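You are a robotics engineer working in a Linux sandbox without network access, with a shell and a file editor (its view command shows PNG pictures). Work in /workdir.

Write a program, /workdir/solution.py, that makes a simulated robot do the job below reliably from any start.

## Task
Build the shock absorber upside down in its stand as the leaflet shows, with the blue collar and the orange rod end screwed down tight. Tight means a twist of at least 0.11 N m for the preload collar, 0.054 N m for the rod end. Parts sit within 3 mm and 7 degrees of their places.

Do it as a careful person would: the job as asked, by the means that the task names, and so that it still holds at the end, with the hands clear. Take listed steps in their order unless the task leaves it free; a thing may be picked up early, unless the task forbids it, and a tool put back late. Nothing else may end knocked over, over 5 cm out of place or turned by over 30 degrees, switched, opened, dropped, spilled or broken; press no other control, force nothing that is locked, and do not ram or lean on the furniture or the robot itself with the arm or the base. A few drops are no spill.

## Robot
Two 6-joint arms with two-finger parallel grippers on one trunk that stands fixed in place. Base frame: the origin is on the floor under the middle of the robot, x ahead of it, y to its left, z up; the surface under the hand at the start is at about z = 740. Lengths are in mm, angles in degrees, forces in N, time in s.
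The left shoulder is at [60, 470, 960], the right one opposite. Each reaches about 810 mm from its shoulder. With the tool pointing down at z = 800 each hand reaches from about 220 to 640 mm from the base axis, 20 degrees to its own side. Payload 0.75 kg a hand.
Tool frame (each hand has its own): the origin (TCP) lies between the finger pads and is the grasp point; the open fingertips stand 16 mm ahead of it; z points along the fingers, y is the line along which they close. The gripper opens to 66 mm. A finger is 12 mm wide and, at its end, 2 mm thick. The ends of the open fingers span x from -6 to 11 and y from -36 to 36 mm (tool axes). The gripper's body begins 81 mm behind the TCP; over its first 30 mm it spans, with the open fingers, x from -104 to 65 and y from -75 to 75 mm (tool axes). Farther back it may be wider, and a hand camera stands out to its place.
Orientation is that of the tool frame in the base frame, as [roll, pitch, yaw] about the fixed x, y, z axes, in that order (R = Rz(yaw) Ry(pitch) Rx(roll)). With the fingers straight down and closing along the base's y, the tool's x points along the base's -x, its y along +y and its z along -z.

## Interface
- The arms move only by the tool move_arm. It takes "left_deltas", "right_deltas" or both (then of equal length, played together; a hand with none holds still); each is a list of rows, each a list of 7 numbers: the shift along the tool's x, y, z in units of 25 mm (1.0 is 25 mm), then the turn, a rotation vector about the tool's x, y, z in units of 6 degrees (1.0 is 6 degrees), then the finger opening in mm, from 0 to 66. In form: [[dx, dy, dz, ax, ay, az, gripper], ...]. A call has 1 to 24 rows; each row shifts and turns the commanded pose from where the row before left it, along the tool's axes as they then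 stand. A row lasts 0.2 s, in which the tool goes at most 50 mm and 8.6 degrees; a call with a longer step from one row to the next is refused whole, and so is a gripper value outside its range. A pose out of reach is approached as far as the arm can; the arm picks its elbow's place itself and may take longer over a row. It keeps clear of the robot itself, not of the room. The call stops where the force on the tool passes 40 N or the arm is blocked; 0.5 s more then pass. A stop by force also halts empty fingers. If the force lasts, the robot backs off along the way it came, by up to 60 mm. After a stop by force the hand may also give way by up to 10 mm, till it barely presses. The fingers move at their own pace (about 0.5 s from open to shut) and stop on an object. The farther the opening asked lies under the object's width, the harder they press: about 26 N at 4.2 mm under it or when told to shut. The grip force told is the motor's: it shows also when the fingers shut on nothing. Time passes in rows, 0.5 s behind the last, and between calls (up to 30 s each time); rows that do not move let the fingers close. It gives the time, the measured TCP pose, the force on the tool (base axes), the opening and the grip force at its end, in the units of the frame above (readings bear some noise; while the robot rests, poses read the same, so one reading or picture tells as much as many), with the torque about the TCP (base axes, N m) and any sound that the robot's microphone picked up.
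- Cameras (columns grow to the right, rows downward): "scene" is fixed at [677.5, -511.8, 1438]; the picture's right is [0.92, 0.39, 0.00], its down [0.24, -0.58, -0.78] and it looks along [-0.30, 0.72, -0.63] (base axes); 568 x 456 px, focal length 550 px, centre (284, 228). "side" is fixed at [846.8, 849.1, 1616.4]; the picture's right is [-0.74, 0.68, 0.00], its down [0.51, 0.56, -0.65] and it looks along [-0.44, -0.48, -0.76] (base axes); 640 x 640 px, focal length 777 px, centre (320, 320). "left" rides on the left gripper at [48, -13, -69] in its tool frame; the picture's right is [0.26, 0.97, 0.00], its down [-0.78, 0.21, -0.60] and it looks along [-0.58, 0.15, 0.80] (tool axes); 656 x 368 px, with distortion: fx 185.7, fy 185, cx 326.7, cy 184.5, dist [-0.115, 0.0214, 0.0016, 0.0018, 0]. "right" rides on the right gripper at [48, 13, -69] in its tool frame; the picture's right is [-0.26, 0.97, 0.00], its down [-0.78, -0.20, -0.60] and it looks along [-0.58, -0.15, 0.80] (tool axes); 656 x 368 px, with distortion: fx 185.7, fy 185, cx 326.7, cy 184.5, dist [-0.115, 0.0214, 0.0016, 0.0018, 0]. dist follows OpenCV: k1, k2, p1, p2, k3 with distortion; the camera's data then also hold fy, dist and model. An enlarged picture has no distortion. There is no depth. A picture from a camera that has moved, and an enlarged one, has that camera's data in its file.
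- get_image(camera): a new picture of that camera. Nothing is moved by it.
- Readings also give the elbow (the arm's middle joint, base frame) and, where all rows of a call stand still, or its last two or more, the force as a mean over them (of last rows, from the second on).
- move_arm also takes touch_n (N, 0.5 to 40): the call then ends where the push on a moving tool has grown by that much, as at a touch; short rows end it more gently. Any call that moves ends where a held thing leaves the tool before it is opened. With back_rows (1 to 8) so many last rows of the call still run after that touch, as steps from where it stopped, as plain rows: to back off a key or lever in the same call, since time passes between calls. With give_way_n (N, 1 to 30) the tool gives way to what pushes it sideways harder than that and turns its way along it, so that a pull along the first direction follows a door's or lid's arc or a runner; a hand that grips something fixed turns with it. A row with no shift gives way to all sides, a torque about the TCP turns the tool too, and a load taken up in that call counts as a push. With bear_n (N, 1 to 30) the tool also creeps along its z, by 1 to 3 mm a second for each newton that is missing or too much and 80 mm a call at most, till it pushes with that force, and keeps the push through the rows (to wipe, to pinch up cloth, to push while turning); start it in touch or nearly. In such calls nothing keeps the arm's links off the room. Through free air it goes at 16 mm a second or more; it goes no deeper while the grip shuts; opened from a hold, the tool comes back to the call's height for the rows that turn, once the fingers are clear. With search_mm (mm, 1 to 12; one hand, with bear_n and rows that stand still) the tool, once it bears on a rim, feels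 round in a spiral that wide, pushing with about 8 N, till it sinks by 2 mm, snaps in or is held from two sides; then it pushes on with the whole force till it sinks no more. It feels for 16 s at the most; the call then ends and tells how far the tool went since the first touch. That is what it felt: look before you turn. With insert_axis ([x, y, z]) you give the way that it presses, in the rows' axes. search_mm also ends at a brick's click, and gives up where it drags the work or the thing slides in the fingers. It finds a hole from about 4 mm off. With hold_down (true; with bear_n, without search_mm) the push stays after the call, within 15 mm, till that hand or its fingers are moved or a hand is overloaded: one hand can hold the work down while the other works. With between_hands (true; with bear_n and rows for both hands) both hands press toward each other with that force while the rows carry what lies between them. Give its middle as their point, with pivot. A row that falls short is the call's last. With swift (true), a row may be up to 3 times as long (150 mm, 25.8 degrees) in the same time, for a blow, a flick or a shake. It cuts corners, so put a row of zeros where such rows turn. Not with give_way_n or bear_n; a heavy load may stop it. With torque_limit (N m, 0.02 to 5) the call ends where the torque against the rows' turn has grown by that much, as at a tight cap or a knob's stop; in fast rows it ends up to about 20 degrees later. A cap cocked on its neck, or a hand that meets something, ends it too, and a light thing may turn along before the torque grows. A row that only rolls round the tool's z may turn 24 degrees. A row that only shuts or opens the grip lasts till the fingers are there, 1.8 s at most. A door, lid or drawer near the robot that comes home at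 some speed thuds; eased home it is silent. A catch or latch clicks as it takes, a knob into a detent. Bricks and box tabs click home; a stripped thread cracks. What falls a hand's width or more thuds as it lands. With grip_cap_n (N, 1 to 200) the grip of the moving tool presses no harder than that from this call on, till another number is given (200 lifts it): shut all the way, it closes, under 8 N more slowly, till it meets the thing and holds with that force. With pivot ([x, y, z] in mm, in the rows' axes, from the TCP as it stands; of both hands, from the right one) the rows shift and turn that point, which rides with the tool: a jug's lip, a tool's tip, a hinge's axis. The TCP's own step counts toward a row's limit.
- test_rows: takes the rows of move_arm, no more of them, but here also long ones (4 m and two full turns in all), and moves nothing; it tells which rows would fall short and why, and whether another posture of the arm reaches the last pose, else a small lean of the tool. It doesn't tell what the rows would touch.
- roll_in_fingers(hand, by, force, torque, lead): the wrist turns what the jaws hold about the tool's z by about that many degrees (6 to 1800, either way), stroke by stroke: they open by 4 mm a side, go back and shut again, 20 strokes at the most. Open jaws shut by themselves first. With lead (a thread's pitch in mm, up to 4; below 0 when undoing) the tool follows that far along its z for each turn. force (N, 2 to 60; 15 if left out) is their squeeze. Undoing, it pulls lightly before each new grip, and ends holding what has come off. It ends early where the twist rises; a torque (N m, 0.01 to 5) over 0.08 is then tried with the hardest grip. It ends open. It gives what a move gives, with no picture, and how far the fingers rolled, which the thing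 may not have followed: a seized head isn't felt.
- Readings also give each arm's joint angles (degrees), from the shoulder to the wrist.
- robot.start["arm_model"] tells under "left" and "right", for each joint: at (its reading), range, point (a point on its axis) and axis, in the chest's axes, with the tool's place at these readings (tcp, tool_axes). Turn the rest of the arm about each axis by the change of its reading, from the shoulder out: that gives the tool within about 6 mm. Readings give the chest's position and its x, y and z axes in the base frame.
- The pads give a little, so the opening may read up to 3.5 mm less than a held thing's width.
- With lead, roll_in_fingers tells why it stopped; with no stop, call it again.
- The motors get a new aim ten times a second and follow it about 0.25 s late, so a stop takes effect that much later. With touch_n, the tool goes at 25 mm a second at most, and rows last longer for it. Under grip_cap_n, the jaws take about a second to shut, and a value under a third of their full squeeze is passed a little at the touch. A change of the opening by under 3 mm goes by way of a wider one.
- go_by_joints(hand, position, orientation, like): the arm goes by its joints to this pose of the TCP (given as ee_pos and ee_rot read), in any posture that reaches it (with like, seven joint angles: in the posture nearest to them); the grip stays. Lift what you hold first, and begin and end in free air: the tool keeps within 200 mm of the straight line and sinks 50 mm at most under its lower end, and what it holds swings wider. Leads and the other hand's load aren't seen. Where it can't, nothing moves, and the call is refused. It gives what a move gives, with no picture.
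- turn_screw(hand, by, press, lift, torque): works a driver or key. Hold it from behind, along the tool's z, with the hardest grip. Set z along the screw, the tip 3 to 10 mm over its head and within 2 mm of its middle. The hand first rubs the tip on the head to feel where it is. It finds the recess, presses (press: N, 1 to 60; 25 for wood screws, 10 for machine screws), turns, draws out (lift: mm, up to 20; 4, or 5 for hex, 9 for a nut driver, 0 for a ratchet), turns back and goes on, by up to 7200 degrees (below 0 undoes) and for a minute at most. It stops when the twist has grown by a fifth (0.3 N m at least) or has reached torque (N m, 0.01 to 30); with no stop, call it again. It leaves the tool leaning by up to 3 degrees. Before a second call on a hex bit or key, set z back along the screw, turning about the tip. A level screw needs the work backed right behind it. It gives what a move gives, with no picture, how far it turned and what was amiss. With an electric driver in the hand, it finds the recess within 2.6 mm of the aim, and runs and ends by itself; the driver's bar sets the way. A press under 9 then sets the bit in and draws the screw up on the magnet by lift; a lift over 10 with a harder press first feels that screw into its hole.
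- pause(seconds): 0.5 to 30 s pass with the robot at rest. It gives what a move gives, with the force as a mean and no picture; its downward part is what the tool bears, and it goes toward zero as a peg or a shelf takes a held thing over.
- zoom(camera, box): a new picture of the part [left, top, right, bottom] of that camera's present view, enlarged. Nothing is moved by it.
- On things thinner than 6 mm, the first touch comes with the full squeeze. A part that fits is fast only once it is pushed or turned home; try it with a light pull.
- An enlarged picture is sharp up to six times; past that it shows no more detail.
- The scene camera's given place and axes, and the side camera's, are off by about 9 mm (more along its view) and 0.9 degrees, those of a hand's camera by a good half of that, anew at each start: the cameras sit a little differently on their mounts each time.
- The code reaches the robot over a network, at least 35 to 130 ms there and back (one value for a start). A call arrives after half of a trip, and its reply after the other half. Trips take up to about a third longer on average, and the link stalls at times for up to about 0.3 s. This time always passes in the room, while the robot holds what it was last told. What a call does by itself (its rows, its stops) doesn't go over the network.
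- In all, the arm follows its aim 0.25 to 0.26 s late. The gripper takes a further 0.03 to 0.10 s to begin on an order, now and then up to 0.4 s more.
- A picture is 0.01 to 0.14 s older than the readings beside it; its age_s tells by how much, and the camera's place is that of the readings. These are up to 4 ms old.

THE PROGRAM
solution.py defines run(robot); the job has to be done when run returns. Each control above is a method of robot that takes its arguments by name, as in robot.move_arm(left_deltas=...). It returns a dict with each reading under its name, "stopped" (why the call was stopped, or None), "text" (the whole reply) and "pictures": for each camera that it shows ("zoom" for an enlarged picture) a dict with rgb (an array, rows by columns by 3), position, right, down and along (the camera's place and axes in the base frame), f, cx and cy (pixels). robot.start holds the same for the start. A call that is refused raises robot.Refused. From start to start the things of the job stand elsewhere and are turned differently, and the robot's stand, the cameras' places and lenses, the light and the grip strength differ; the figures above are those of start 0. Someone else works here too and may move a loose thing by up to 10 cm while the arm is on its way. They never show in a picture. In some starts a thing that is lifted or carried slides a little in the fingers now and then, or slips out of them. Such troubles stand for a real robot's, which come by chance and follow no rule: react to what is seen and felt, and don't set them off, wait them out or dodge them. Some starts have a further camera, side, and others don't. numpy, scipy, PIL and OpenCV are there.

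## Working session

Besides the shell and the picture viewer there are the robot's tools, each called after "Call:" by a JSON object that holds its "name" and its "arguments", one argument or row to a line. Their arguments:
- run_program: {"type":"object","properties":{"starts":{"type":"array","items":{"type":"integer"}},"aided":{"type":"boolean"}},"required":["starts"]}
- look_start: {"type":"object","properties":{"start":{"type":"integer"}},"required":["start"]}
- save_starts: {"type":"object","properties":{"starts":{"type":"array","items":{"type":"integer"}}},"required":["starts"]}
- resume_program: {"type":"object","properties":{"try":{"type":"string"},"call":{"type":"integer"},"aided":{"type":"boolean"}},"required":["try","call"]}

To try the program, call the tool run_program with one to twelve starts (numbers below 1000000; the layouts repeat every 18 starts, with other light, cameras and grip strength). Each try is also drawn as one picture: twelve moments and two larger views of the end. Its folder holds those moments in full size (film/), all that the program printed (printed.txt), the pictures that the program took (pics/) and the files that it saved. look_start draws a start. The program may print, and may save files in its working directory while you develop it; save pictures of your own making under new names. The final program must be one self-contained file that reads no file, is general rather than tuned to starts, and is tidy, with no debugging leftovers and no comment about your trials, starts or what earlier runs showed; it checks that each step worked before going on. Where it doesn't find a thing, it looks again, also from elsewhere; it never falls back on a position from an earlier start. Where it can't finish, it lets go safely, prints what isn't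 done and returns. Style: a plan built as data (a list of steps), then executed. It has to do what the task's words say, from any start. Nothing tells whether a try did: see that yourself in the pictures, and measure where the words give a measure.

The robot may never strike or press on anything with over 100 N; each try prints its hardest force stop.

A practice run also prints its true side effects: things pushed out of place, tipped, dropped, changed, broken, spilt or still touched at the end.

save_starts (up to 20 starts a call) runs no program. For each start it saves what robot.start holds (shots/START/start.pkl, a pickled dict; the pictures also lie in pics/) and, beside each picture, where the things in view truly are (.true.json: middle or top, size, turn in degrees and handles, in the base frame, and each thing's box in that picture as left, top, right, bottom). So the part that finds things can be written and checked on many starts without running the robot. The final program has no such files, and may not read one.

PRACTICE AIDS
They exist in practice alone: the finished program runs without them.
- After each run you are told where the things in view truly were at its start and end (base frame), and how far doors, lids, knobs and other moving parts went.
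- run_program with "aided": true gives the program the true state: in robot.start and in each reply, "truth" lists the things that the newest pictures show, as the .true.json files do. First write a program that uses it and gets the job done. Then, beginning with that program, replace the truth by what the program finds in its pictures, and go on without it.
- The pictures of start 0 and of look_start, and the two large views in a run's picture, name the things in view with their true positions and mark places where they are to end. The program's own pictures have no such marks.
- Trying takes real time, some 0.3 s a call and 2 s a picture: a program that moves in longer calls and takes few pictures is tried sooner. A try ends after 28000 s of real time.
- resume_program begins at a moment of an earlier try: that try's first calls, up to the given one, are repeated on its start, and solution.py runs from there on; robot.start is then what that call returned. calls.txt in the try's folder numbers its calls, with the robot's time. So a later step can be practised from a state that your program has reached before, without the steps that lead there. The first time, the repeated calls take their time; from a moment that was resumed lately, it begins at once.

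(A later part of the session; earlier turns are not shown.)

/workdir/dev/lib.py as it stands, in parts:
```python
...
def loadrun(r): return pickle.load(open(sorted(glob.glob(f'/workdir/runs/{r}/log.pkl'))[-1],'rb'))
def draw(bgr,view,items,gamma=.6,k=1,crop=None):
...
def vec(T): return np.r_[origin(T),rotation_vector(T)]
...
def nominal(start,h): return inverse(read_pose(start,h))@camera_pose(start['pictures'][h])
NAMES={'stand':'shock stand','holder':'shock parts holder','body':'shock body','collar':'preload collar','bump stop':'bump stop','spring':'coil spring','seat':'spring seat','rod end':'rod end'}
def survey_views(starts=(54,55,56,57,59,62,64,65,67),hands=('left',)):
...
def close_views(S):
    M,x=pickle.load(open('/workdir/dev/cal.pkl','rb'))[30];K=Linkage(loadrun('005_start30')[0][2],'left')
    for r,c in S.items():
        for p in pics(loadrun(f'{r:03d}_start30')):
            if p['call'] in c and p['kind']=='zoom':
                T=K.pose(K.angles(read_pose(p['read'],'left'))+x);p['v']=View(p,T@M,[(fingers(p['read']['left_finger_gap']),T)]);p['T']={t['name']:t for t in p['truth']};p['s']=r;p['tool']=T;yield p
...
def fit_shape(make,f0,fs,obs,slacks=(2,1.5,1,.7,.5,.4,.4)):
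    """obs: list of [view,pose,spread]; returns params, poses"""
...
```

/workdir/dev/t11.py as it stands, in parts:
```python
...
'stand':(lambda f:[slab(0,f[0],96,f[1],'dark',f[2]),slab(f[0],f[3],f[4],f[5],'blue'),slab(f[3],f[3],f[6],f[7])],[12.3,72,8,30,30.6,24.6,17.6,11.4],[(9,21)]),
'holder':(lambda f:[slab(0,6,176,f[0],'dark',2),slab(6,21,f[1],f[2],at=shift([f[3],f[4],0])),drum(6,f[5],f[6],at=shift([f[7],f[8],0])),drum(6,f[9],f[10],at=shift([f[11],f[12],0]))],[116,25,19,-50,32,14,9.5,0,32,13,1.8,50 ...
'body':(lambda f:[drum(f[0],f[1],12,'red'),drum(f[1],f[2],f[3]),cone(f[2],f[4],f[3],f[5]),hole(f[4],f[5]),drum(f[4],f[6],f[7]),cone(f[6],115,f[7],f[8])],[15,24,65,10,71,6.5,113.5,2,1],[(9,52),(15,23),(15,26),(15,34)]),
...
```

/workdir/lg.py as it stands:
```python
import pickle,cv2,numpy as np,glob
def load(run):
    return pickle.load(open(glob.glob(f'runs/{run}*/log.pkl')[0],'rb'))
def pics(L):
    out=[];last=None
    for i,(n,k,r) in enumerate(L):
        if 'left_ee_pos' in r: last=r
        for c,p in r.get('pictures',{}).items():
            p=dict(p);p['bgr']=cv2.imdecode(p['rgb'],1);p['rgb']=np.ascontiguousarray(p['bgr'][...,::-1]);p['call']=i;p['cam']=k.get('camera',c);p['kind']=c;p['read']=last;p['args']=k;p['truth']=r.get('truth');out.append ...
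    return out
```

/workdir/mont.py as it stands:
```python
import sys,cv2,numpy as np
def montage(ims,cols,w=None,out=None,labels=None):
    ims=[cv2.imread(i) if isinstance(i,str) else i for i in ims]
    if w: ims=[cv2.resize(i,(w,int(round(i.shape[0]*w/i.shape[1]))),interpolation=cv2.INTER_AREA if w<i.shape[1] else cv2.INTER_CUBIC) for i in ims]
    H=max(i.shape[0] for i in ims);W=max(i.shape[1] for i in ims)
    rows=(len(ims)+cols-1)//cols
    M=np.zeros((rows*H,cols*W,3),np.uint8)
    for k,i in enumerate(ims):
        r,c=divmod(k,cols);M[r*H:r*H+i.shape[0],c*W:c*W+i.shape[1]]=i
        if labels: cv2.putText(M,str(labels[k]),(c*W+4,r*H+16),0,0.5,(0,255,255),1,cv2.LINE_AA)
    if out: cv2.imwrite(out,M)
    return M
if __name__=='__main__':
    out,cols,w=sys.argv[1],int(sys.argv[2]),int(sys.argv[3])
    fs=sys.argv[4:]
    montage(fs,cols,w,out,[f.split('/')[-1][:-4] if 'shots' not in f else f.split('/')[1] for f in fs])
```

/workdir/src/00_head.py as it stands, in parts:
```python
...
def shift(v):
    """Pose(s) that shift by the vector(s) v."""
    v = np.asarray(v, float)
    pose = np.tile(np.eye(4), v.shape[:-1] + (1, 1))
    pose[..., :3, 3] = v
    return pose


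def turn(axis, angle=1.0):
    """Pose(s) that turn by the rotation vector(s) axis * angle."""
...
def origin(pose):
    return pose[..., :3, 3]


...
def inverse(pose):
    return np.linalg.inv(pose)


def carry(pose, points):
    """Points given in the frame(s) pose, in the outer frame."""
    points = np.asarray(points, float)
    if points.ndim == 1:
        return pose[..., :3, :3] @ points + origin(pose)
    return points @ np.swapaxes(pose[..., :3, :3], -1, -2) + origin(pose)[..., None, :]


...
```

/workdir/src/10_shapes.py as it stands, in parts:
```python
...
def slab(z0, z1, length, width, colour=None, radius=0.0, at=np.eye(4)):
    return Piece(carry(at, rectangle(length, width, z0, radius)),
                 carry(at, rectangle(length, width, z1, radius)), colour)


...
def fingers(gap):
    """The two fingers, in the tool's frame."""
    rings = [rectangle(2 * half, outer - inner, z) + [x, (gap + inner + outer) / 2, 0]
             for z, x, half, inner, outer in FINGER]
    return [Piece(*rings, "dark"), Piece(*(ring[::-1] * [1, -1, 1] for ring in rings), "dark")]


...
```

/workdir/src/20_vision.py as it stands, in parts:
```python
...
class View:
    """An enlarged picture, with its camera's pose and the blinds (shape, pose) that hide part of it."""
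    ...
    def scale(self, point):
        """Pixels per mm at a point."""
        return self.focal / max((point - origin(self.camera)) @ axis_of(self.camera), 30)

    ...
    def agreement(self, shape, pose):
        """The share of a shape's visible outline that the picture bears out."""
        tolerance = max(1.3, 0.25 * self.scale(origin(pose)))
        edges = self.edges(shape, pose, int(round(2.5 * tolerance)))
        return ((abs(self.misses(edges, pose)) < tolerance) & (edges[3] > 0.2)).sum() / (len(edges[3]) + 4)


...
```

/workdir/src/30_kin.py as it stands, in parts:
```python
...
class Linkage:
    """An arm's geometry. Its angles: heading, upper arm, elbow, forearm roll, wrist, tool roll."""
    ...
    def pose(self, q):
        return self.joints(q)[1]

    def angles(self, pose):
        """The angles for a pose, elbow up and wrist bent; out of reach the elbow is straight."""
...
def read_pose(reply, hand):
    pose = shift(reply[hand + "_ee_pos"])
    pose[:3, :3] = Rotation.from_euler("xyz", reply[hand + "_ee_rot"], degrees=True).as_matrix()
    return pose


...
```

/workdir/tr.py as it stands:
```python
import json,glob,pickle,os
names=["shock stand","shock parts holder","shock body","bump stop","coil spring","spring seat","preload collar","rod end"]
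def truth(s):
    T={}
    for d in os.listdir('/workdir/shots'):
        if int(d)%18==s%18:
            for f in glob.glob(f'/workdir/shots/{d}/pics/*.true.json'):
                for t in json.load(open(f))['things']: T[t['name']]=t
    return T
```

View /workdir/v/a.jpg

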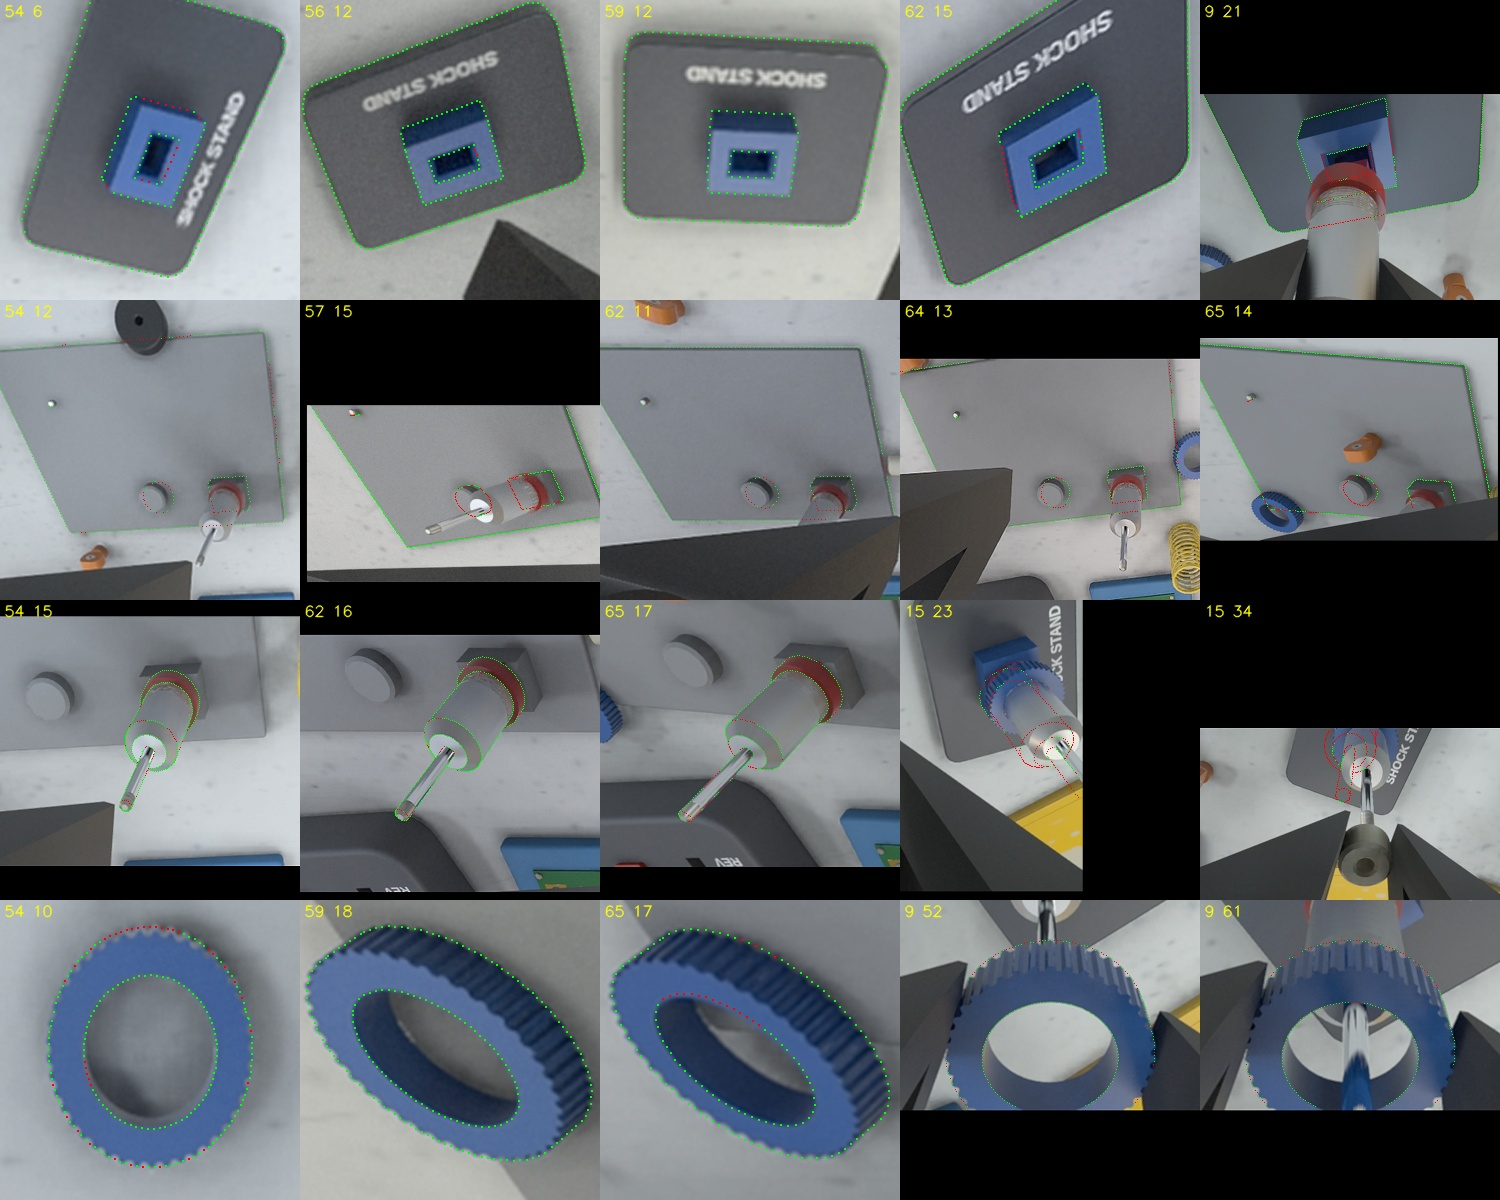

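```bash
cd /workdir/dev && cat > t12.py <<'E'
from lib import *
cal=pickle.load(open('cal.pkl','rb'));obs=[];PP=[]
make=lambda f:[slab(f[0],f[1],f[2],f[3],'dark',f[4]),slab(f[8],f[5],f[6],f[7],'blue'),slab(f[5],f[5],f[6],f[7])]
f0=[0,12,96,72,8,30,30.6,24.6,12]
for s,(M,off) in cal.items():
    L=loadrun(f'005_start{s}');K=Linkage(L[0][2],'left');P=[p for p in pics(L) if p['kind']=='zoom' and p['cam']=='left'][5:]
    T=[t for t in L[0][2]['truth'] if t['name']=='shock stand'][0];S=shift([*T['centre'][:2],740])@turn(Z,T['yaw']);o=[]
    for p in P:
        q=K.angles(read_pose(p['read'],'left'));v=View(p,K.pose(q+off)@M,[(fingers(65),K.pose(q+off))])
        F=fit([(v,SHAPES['stand'])],S,np.array([20,20,20,5,5,5.]),slack=4)
        if v.agreement(SHAPES['stand'],F)>.7:obs.append([v,F,np.array([3,3,3,1,1,1.])]);p['v']=v;PP.append(p)
f,poses=fit_shape(make,f0,[1,1,.01,1,1,1,1,1,.01],obs,(1.5,1,.7,.5));print(f,np.mean([o[0].agreement(make(f),P) for o,P in zip(obs,poses)]),np.mean([P[2,3]-o[1][2,3] for o,P in zip(obs,poses)]))
i=np.argsort([-o[0].scale(origin(o[1])) for o in obs])[:6:2]
montage([draw(PP[k]['bgr'],PP[k]['v'],[(make(f),poses[k])],.6,crop=(carry(poses[k],Z*15),62,600)) for k in i],3,None,'../v/b.jpg')
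E
python t12.py; sed -i 's/14,9.5,0,32,13,1.8,50,-28/14,9.5,3,32,13,1.6,56,-29/' t11.py;  python t11.py holder; python t11.py "bump stop" spring seat "rod end"
```

```text
[ 0.5  11.04 96.   71.94  7.96 28.24 30.94 24.96 12.  ] 0.9383503463603418 1.4392644914531714
holder 11 [116.    25.76  19.55 -49.91  32.22  14.81   9.54   8.39  32.19  10.91   1.51  56.39 -29.96] agree [0.79 0.88 0.81 0.81 0.77 0.89 0.82 0.77 0.82 0.88 0.87] dz [ 1.14 -0.97 -1.37  0.99  0.28 -0.63  1.19  0.57  1.79 -0.32 -1.94]
bump stop 13 [0.3  6.2  2.3  9.74] agree [0.56 0.54 0.87 0.91 0.89 0.8  0.77 0.77 0.71 0.82 0.83 0.89 0.9 ] dz [ 0.37  0.31  0.32  0.33  1.34  0.76 -0.4   0.61  0.27  0.17 -1.32  0.27  0.15]
spring 11 [-1.16 61.14 12.81 11.22] agree [0.98 0.94 0.98 0.98 0.97 0.98 0.96 0.94 0.88 0.84 0.73] dz [-0.13 -1.84 -0.63  0.51  2.09  2.07 -1.09 -0.37 -0.44 -0.8   0.81]
seat 6 [ 4.09  9.   14.29  3.04] agree [0.88 0.86 0.95 0.87 0.78 0.86] dz [ 4.16 -1.52 -0.93 -1.82 -1.9  -0.46]
rod end 16 [ 8.52  6.01  5.77  7.8   7.8   7.9   7.06  4.9   7.7   3.38 26.57 18.41] agree [0.88 0.76 0.94 0.93 0.9  0.87 0.94 0.82 0.81 0.77 0.81 0.82 0.84 0.84 0.8  0.83] dz [-0.6  -0.18 -0.05 -0.03 -0.3  -0.07  0.12 -0.29 -1.   -0.4   0.62  0.32  0.65  0.42  0.49  0.57]
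```

View /workdir/v/a.jpg

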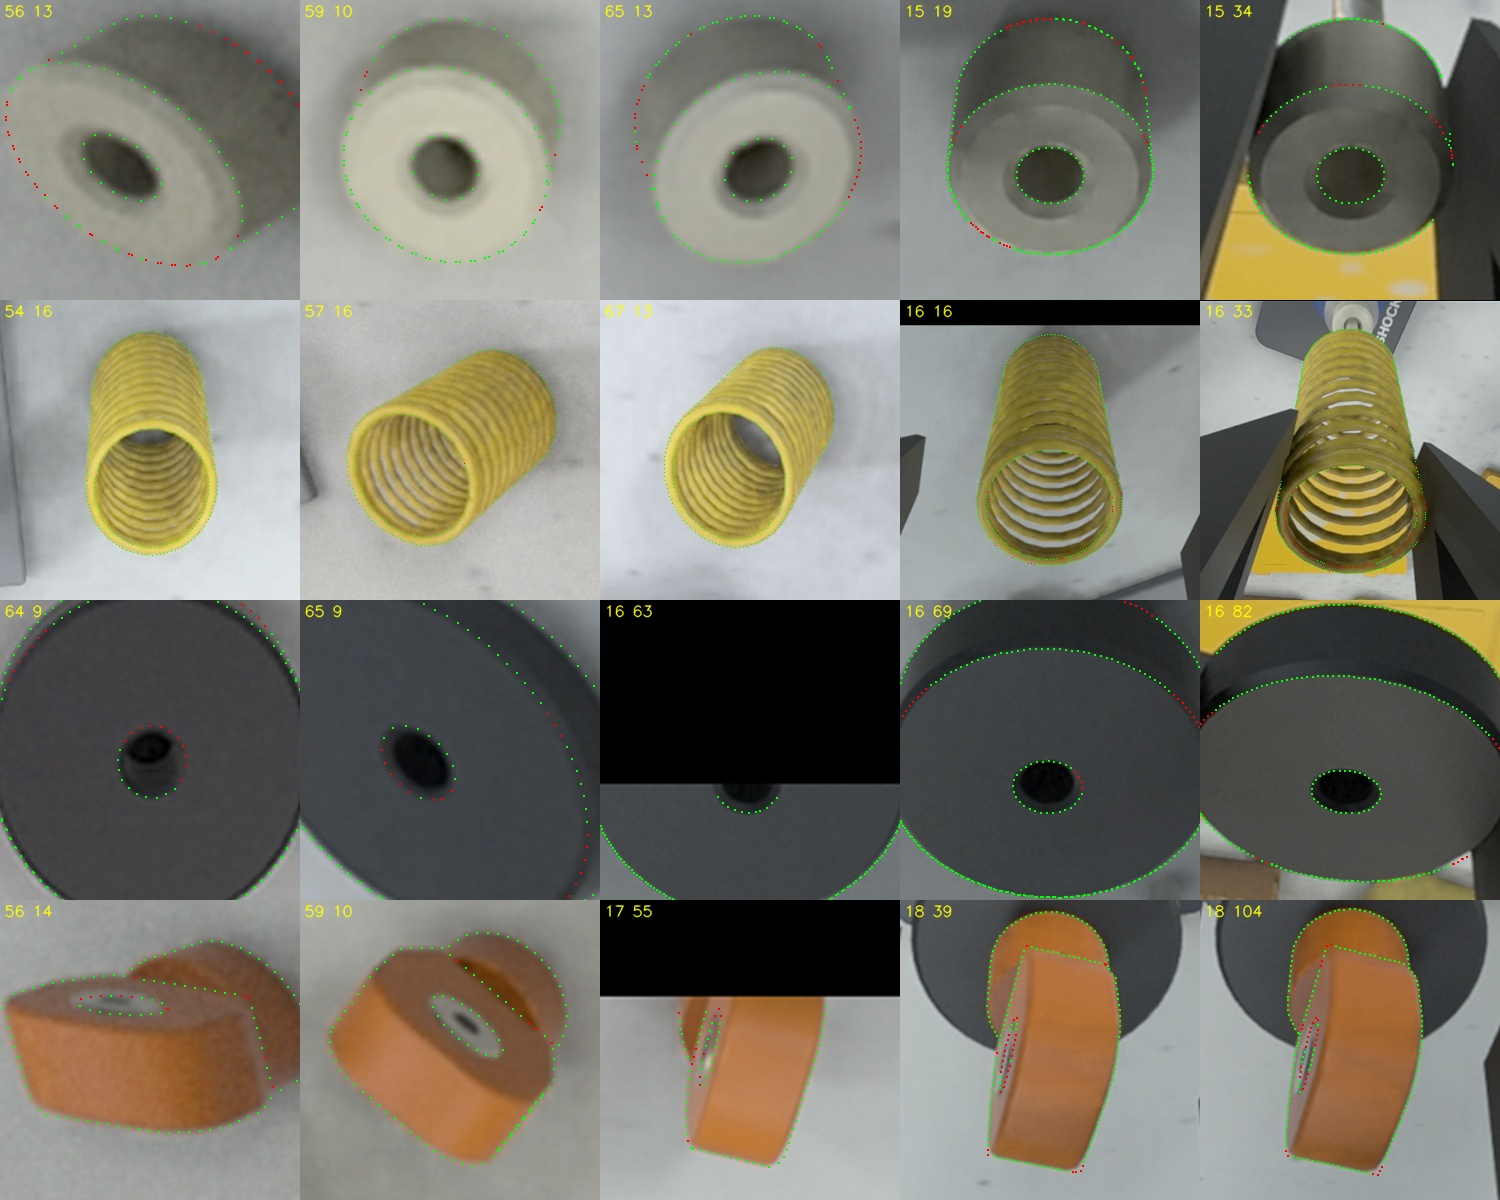

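View /workdir/v/b.jpg

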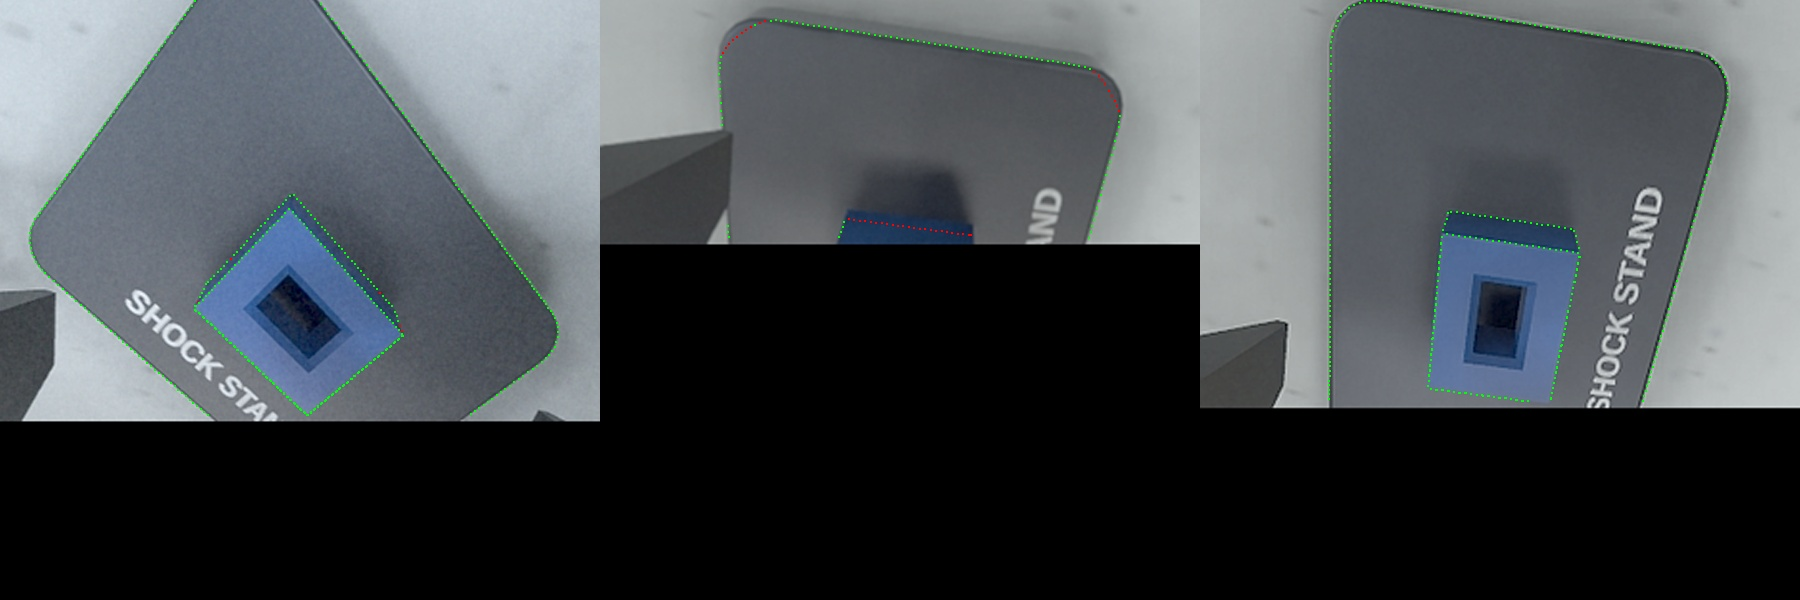

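```bash
cd /workdir/dev && cat > t13.py <<'E'
from lib import *
ims=[];obs=[];PP=[]
def make(f):
    face=shift([0,f[0],0])@turn(X,90-f[1])
    return [slab(-3,0,420,297,at=face@shift([0,150,0])),slab(0.2,0.2,f[2],f[3],'dark',4,face@shift([f[4],f[5],0])),slab(0,3,f[6],f[7],at=shift([0,f[8],0]))]
f0=[-96.5,27,80,70,140,50,400,190,0]
for p in survey_views():
    if p['args']['box']==[350,0,650,170]:
        t=[t for n,t in p['T'].items() if 'leaf' in n]
        if not t: continue
        t=t[0];print(p['s'],{k:v for k,v in t.items() if k!='box'});P=shift([*t['centre'][:2],740])@turn(Z,t['yaw'])
        ims.append(draw(p['bgr'],p['v'],[(make(f0),P)],1,2))
montage(ims,3,620,'../v/a.jpg')
E
python t13.py
```

```text
54 {'name': 'leaflet', 'centre': [343.0, 601.0, 873.0], 'size': [420.0, 193.0, 265.0], 'yaw': -89.0, 'tilt': 0, 'foot_top_z': [740.0, 1005.0]}
55 {'name': 'leaflet', 'centre': [421.0, 516.0, 873.0], 'size': [420.0, 193.0, 265.0], 'yaw': -89.0, 'tilt': 0, 'foot_top_z': [740.0, 1005.0]}
56 {'name': 'leaflet', 'centre': [442.0, 505.0, 873.0], 'size': [420.0, 193.0, 265.0], 'yaw': -90.0, 'tilt': 0, 'foot_top_z': [740.0, 1005.0]}
57 {'name': 'leaflet', 'centre': [360.0, 445.0, 873.0], 'size': [420.0, 193.0, 265.0], 'yaw': -89.0, 'tilt': 0, 'foot_top_z': [740.0, 1005.0]}
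59 {'name': 'leaflet', 'centre': [447.0, 486.0, 873.0], 'size': [420.0, 193.0, 265.0], 'yaw': -87.0, 'tilt': 0, 'foot_top_z': [740.0, 1005.0]}
62 {'name': 'leaflet', 'centre': [408.0, 565.0, 873.0], 'size': [420.0, 193.0, 265.0], 'yaw': -93.0, 'tilt': 0, 'foot_top_z': [740.0, 1005.0]}
64 {'name': 'leaflet', 'centre': [393.0, 585.0, 873.0], 'size': [420.0, 193.0, 265.0], 'yaw': -89.0, 'tilt': 0, 'foot_top_z': [740.0, 1005.0]}
65 {'name': 'leaflet', 'centre': [407.0, 448.0, 873.0], 'size': [420.0, 193.0, 265.0], 'yaw': -96.0, 'tilt': 0, 'foot_top_z': [740.0, 1005.0]}
67 {'name': 'leaflet', 'centre': [400.0, 423.0, 873.0], 'size': [420.0, 193.0, 265.0], 'yaw': -86.0, 'tilt': 0, 'foot_top_z': [740.0, 1005.0]}
```

View /workdir/v/a.jpg

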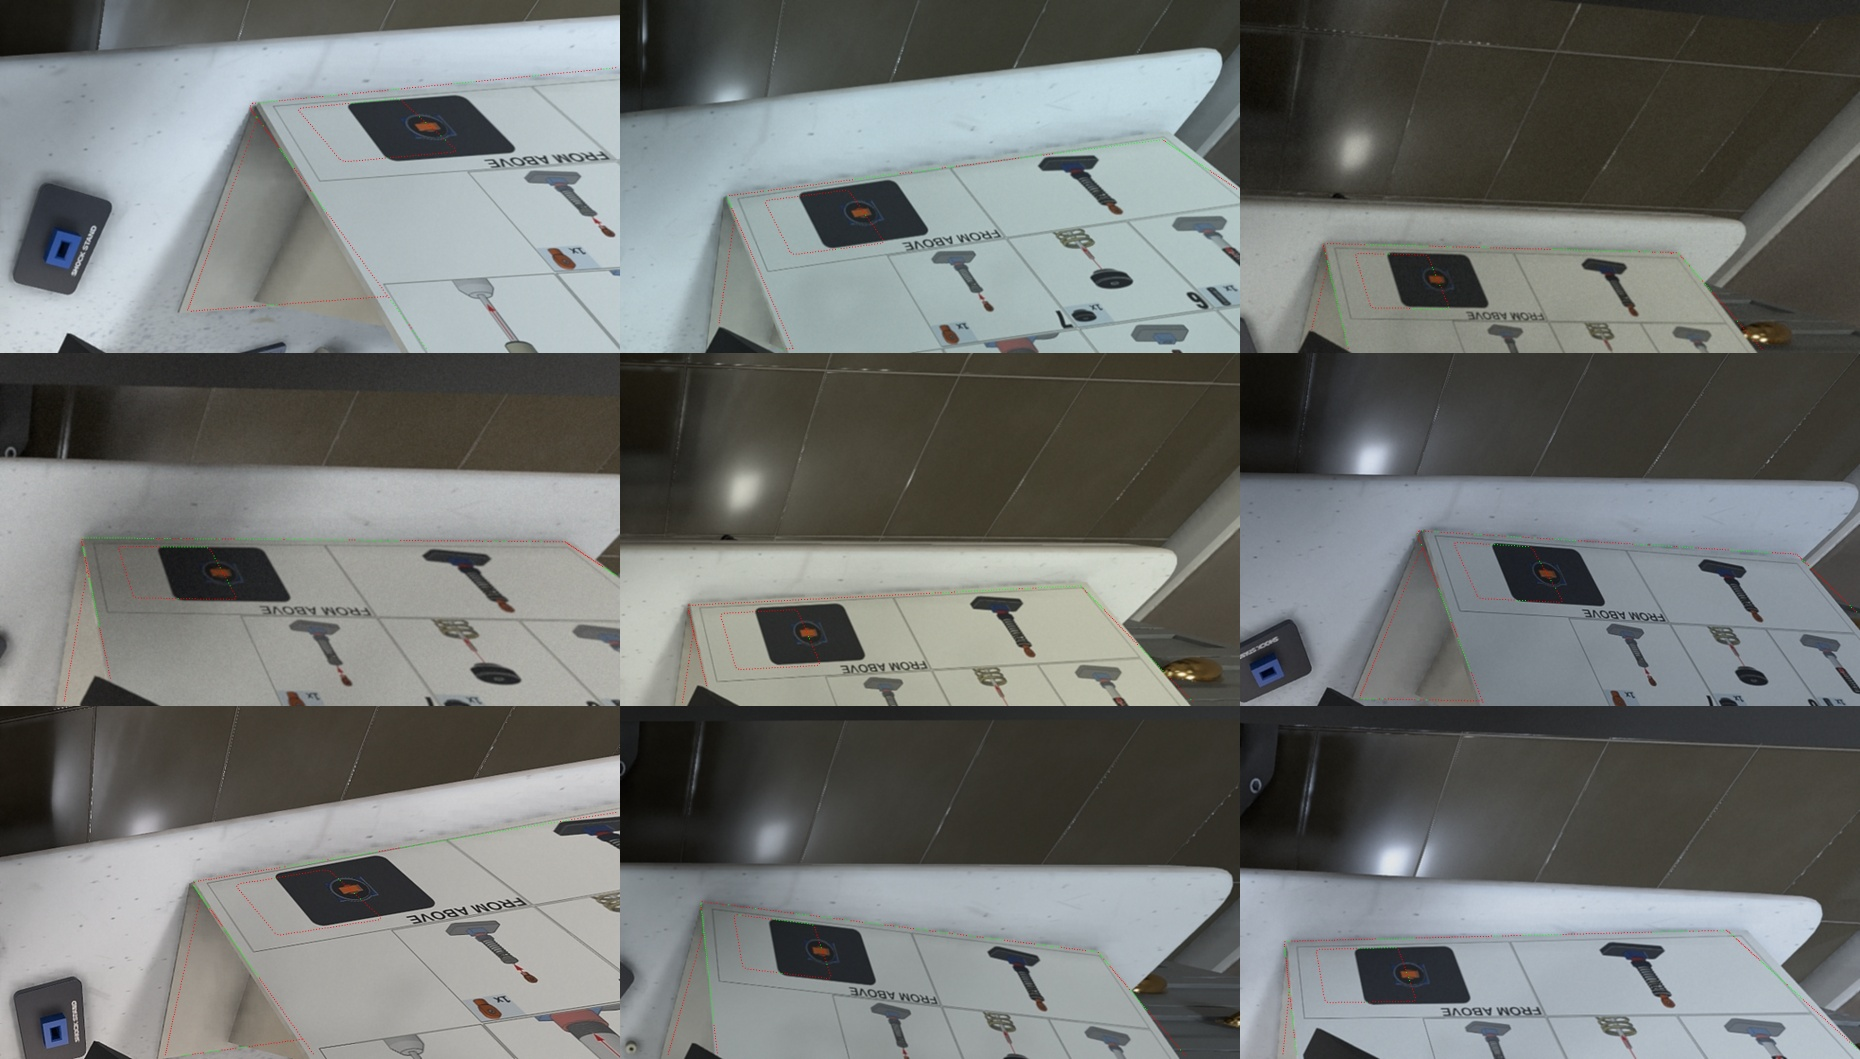

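```bash
cd /workdir/dev && cat > t13.py <<'E'
from lib import *
ims=[];obs=[];PP=[]
def make(f):
    face=shift([0,f[0],0])@turn(X,90-f[1])
    return [slab(-3,0,420,297,at=face@shift([0,150,0])),slab(0.2,0.2,f[2],f[3],'dark',8,face@shift([f[4],f[5],0])),slab(.3,.3,f[6],f[7],'orange',0,face@shift([f[4],f[5],0]))]
f0=[-96.5,27,92,69,102,50,16,10]
for p in survey_views():
    if p['args']['box']==[350,0,650,170]:
        t=p['T']['leaflet'];P=shift([*t['centre'][:2],740])@turn(Z,t['yaw']);obs.append([p['v'],P,np.array([3,3,2,.5,.5,1])])
f,poses=fit_shape(make,f0,[3,1,5,5,5,5,2,2],obs,(8,6,4,3,2,1));print(f,[round(o[0].agreement(make(f),P),2) for o,P in zip(obs,poses)]);print(np.array([vec(inverse(o[1])@P) for o,P in zip(obs,poses)]))
for r in ('012','019','020'):
  T={}
  for n,k,rr in loadrun(r+'_start30'):
    for t in rr.get('truth',[]):T.setdefault(t['name'],[]).append(t.get('yaw'))
  print(r,{n:T[n][-3:] for n in ('rod end','shock body','shock stand','preload collar') if n in T})
import tr
for s in range(18):
    T=tr.truth(s);print(s,*[f"{n[:3]}{tuple(int(c) for c in T[N]['centre'])}{int(T[N]['yaw']) if n in('stand','holder','rod end') else ''}{'/%d'%T[N]['tilt'] if T[N]['tilt']>3 else ''}".replace(' ','') for n,N in NAMES.items() if N in T],T.get('leaflet',{}).get('centre'))
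E
python t13.py
```

```text
[-92.62  28.65  92.4   70.64  99.83  38.64  15.7    8.65] [np.float64(0.75), np.float64(0.93), np.float64(0.91), np.float64(0.9), np.float64(0.87), np.float64(0.84), np.float64(0.83), np.float64(0.87), np.float64(0.66)]
[[-4.1   3.54  6.06 -0.74 -0.38 -0.7 ]
 [-3.64 -2.23  1.66 -1.04  0.31  1.08]
 [-5.74  2.1   3.7   0.05  0.91  0.13]
 [-5.49  1.62  3.62 -0.28  1.18  0.28]
 [-5.04 -1.16  3.3  -0.89  0.57  0.45]
 [-6.06  2.27  5.37 -1.05  0.71 -0.61]
 [-1.28 -3.78  5.37 -0.18 -0.51  1.01]
 [-4.96  1.19  3.91 -0.65  0.53  0.54]
 [-4.19  0.88  9.78  0.07 -0.12  0.73]]
012 {'rod end': [162.0, 162.0, 162.0], 'shock body': [169.0, 169.0, 169.0], 'shock stand': [173.0, 173.0, 173.0], 'preload collar': [-78.0, -78.0, -78.0]}
019 {'rod end': [-157.0, -177.0, -177.0], 'shock body': [170.0, 169.0, 169.0], 'shock stand': [173.0, 173.0, 173.0], 'preload collar': [-77.0, -78.0, -78.0]}
020 {'rod end': [158.0, 158.0, 158.0], 'shock body': [150.0, 150.0, 150.0], 'shock stand': [156.0, 156.0, 156.0], 'preload collar': [-96.0, -96.0, -96.0]}
0 sta(352,237,755)163 hol(381,-5,751)-90 bod(413,45,804) col(299,150,744) bum(320,-178,745) spr(398,115,772) sea(316,12,749)/27 rod(458,-77,753)86 None
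1 sta(459,65,755)167 hol(456,-108,751)-93 bod(491,-60,804) col(326,4,744) bum(413,170,745) spr(371,-17,753)/90 sea(342,-277,746) rod(430,-110,759)-109 None
2 sta(482,187,755)-66 hol(476,-16,751)-94 bod(512,31,804) col(534,-58,750)/19 bum(449,-140,745) spr(370,1,772) sea(519,-194,746) rod(384,-66,753)83 None
3 sta(375,115,755)62 hol(366,-130,751)-80 bod(389,-75,804) col(312,-207,748)/15 bum(462,-5,745) spr(388,14,772) sea(469,-85,746) rod(252,11,753)57 [360.0, 445.0, 873.0]
4 sta(447,132,755)74 hol(452,-89,751)-93 bod(487,-40,804) col(529,40,744) bum(454,-255,745) spr(326,-37,772) sea(340,133,746) rod(294,-116,753)100 [423.0, 438.0, 873.0]
5 sta(487,139,755)-93 hol(505,-62,751)-92 bod(539,-13,804) col(500,-139,750) bum(394,109,745) spr(366,7,772) sea(443,19,749)/26 rod(350,46,753)44 [447.0, 486.0, 873.0]
6 sta(393,208,755)-80 bod(451,72,804) col(308,38,744) bum(375,115,751) spr(506,15,772) sea(478,239,746) rod(511,-25,753)23 None
7 sta(467,225,755)9 hol(430,-8,751)-90 bod(462,42,804) col(438,129,744) bum(502,-26,745) spr(324,85,772) sea(380,-72,752) rod(329,-8,753)-117 None
8 sta(436,225,755)-62 hol(439,-66,751)-90 bod(471,-16,804) col(468,-276,744) bum(452,33,746)/90 spr(502,88,772) sea(323,-188,746) rod(360,-82,753)-108 [408.0, 565.0, 873.0]
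9 sta(502,119,755)50 hol(499,-48,751)-93 bod(533,1,804) col(478,-154,744) bum(444,-51,751) spr(367,-3,772) sea(547,-181,746) rod(517,-80,759)-102 [449.0, 505.0, 873.0]
10 sta(425,242,755)-173 hol(431,45,751)-90 bod(463,95,804) col(450,146,748)/12 bum(506,-76,745) spr(519,133,772) sea(334,169,746) rod(366,-24,753)-77 None
11 sta(363,130,755)-123 hol(448,-124,751)-94 bod(483,-77,804) col(501,-205,750)/4 bum(453,190,745) spr(491,0,752)/90 sea(315,-82,746) rod(444,-109,759)90 [407.0, 448.0, 873.0]
12 sta(455,183,755)-172 hol(446,-20,751)-91 bod(478,29,804) col(362,112,744) bum(333,49,745) spr(314,-24,772) sea(389,-69,752) rod(508,90,753)162 [392.0, 552.0, 873.0]
13 sta(465,11,755)103 hol(440,-152,751)-90 bod(473,-102,804) col(322,-131,744) bum(449,-313,745) spr(378,60,772) sea(500,-318,746) rod(331,1,753)168 None
14 sta(341,84,755)-82 hol(367,-162,751)-94 bod(403,-114,804) col(251,-195,744) bum(263,14,745) spr(412,-330,772) sea(350,-57,746) rod(450,-20,753)143 [366.0, 366.0, 873.0]
15 sta(413,109,755)108 hol(448,-131,751)-87 bod(477,-79,804) col(302,-8,744) bum(318,-102,745) spr(519,1,772) sea(343,-189,746) rod(370,-2,753)-114 None
16 sta(381,127,755)166 hol(443,-52,751)-86 bod(471,0,804) col(491,-285,744) bum(362,-57,745) spr(494,-101,778) sea(475,-198,746) rod(335,-170,753)-102 None
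17 sta(346,226,755)-167 hol(341,-64,751)-83 bod(366,-10,804) col(232,-50,744) bum(239,42,745) spr(270,-205,772) sea(323,75,746) rod(398,92,753)-134 [286.0, 510.0, 873.0]
```

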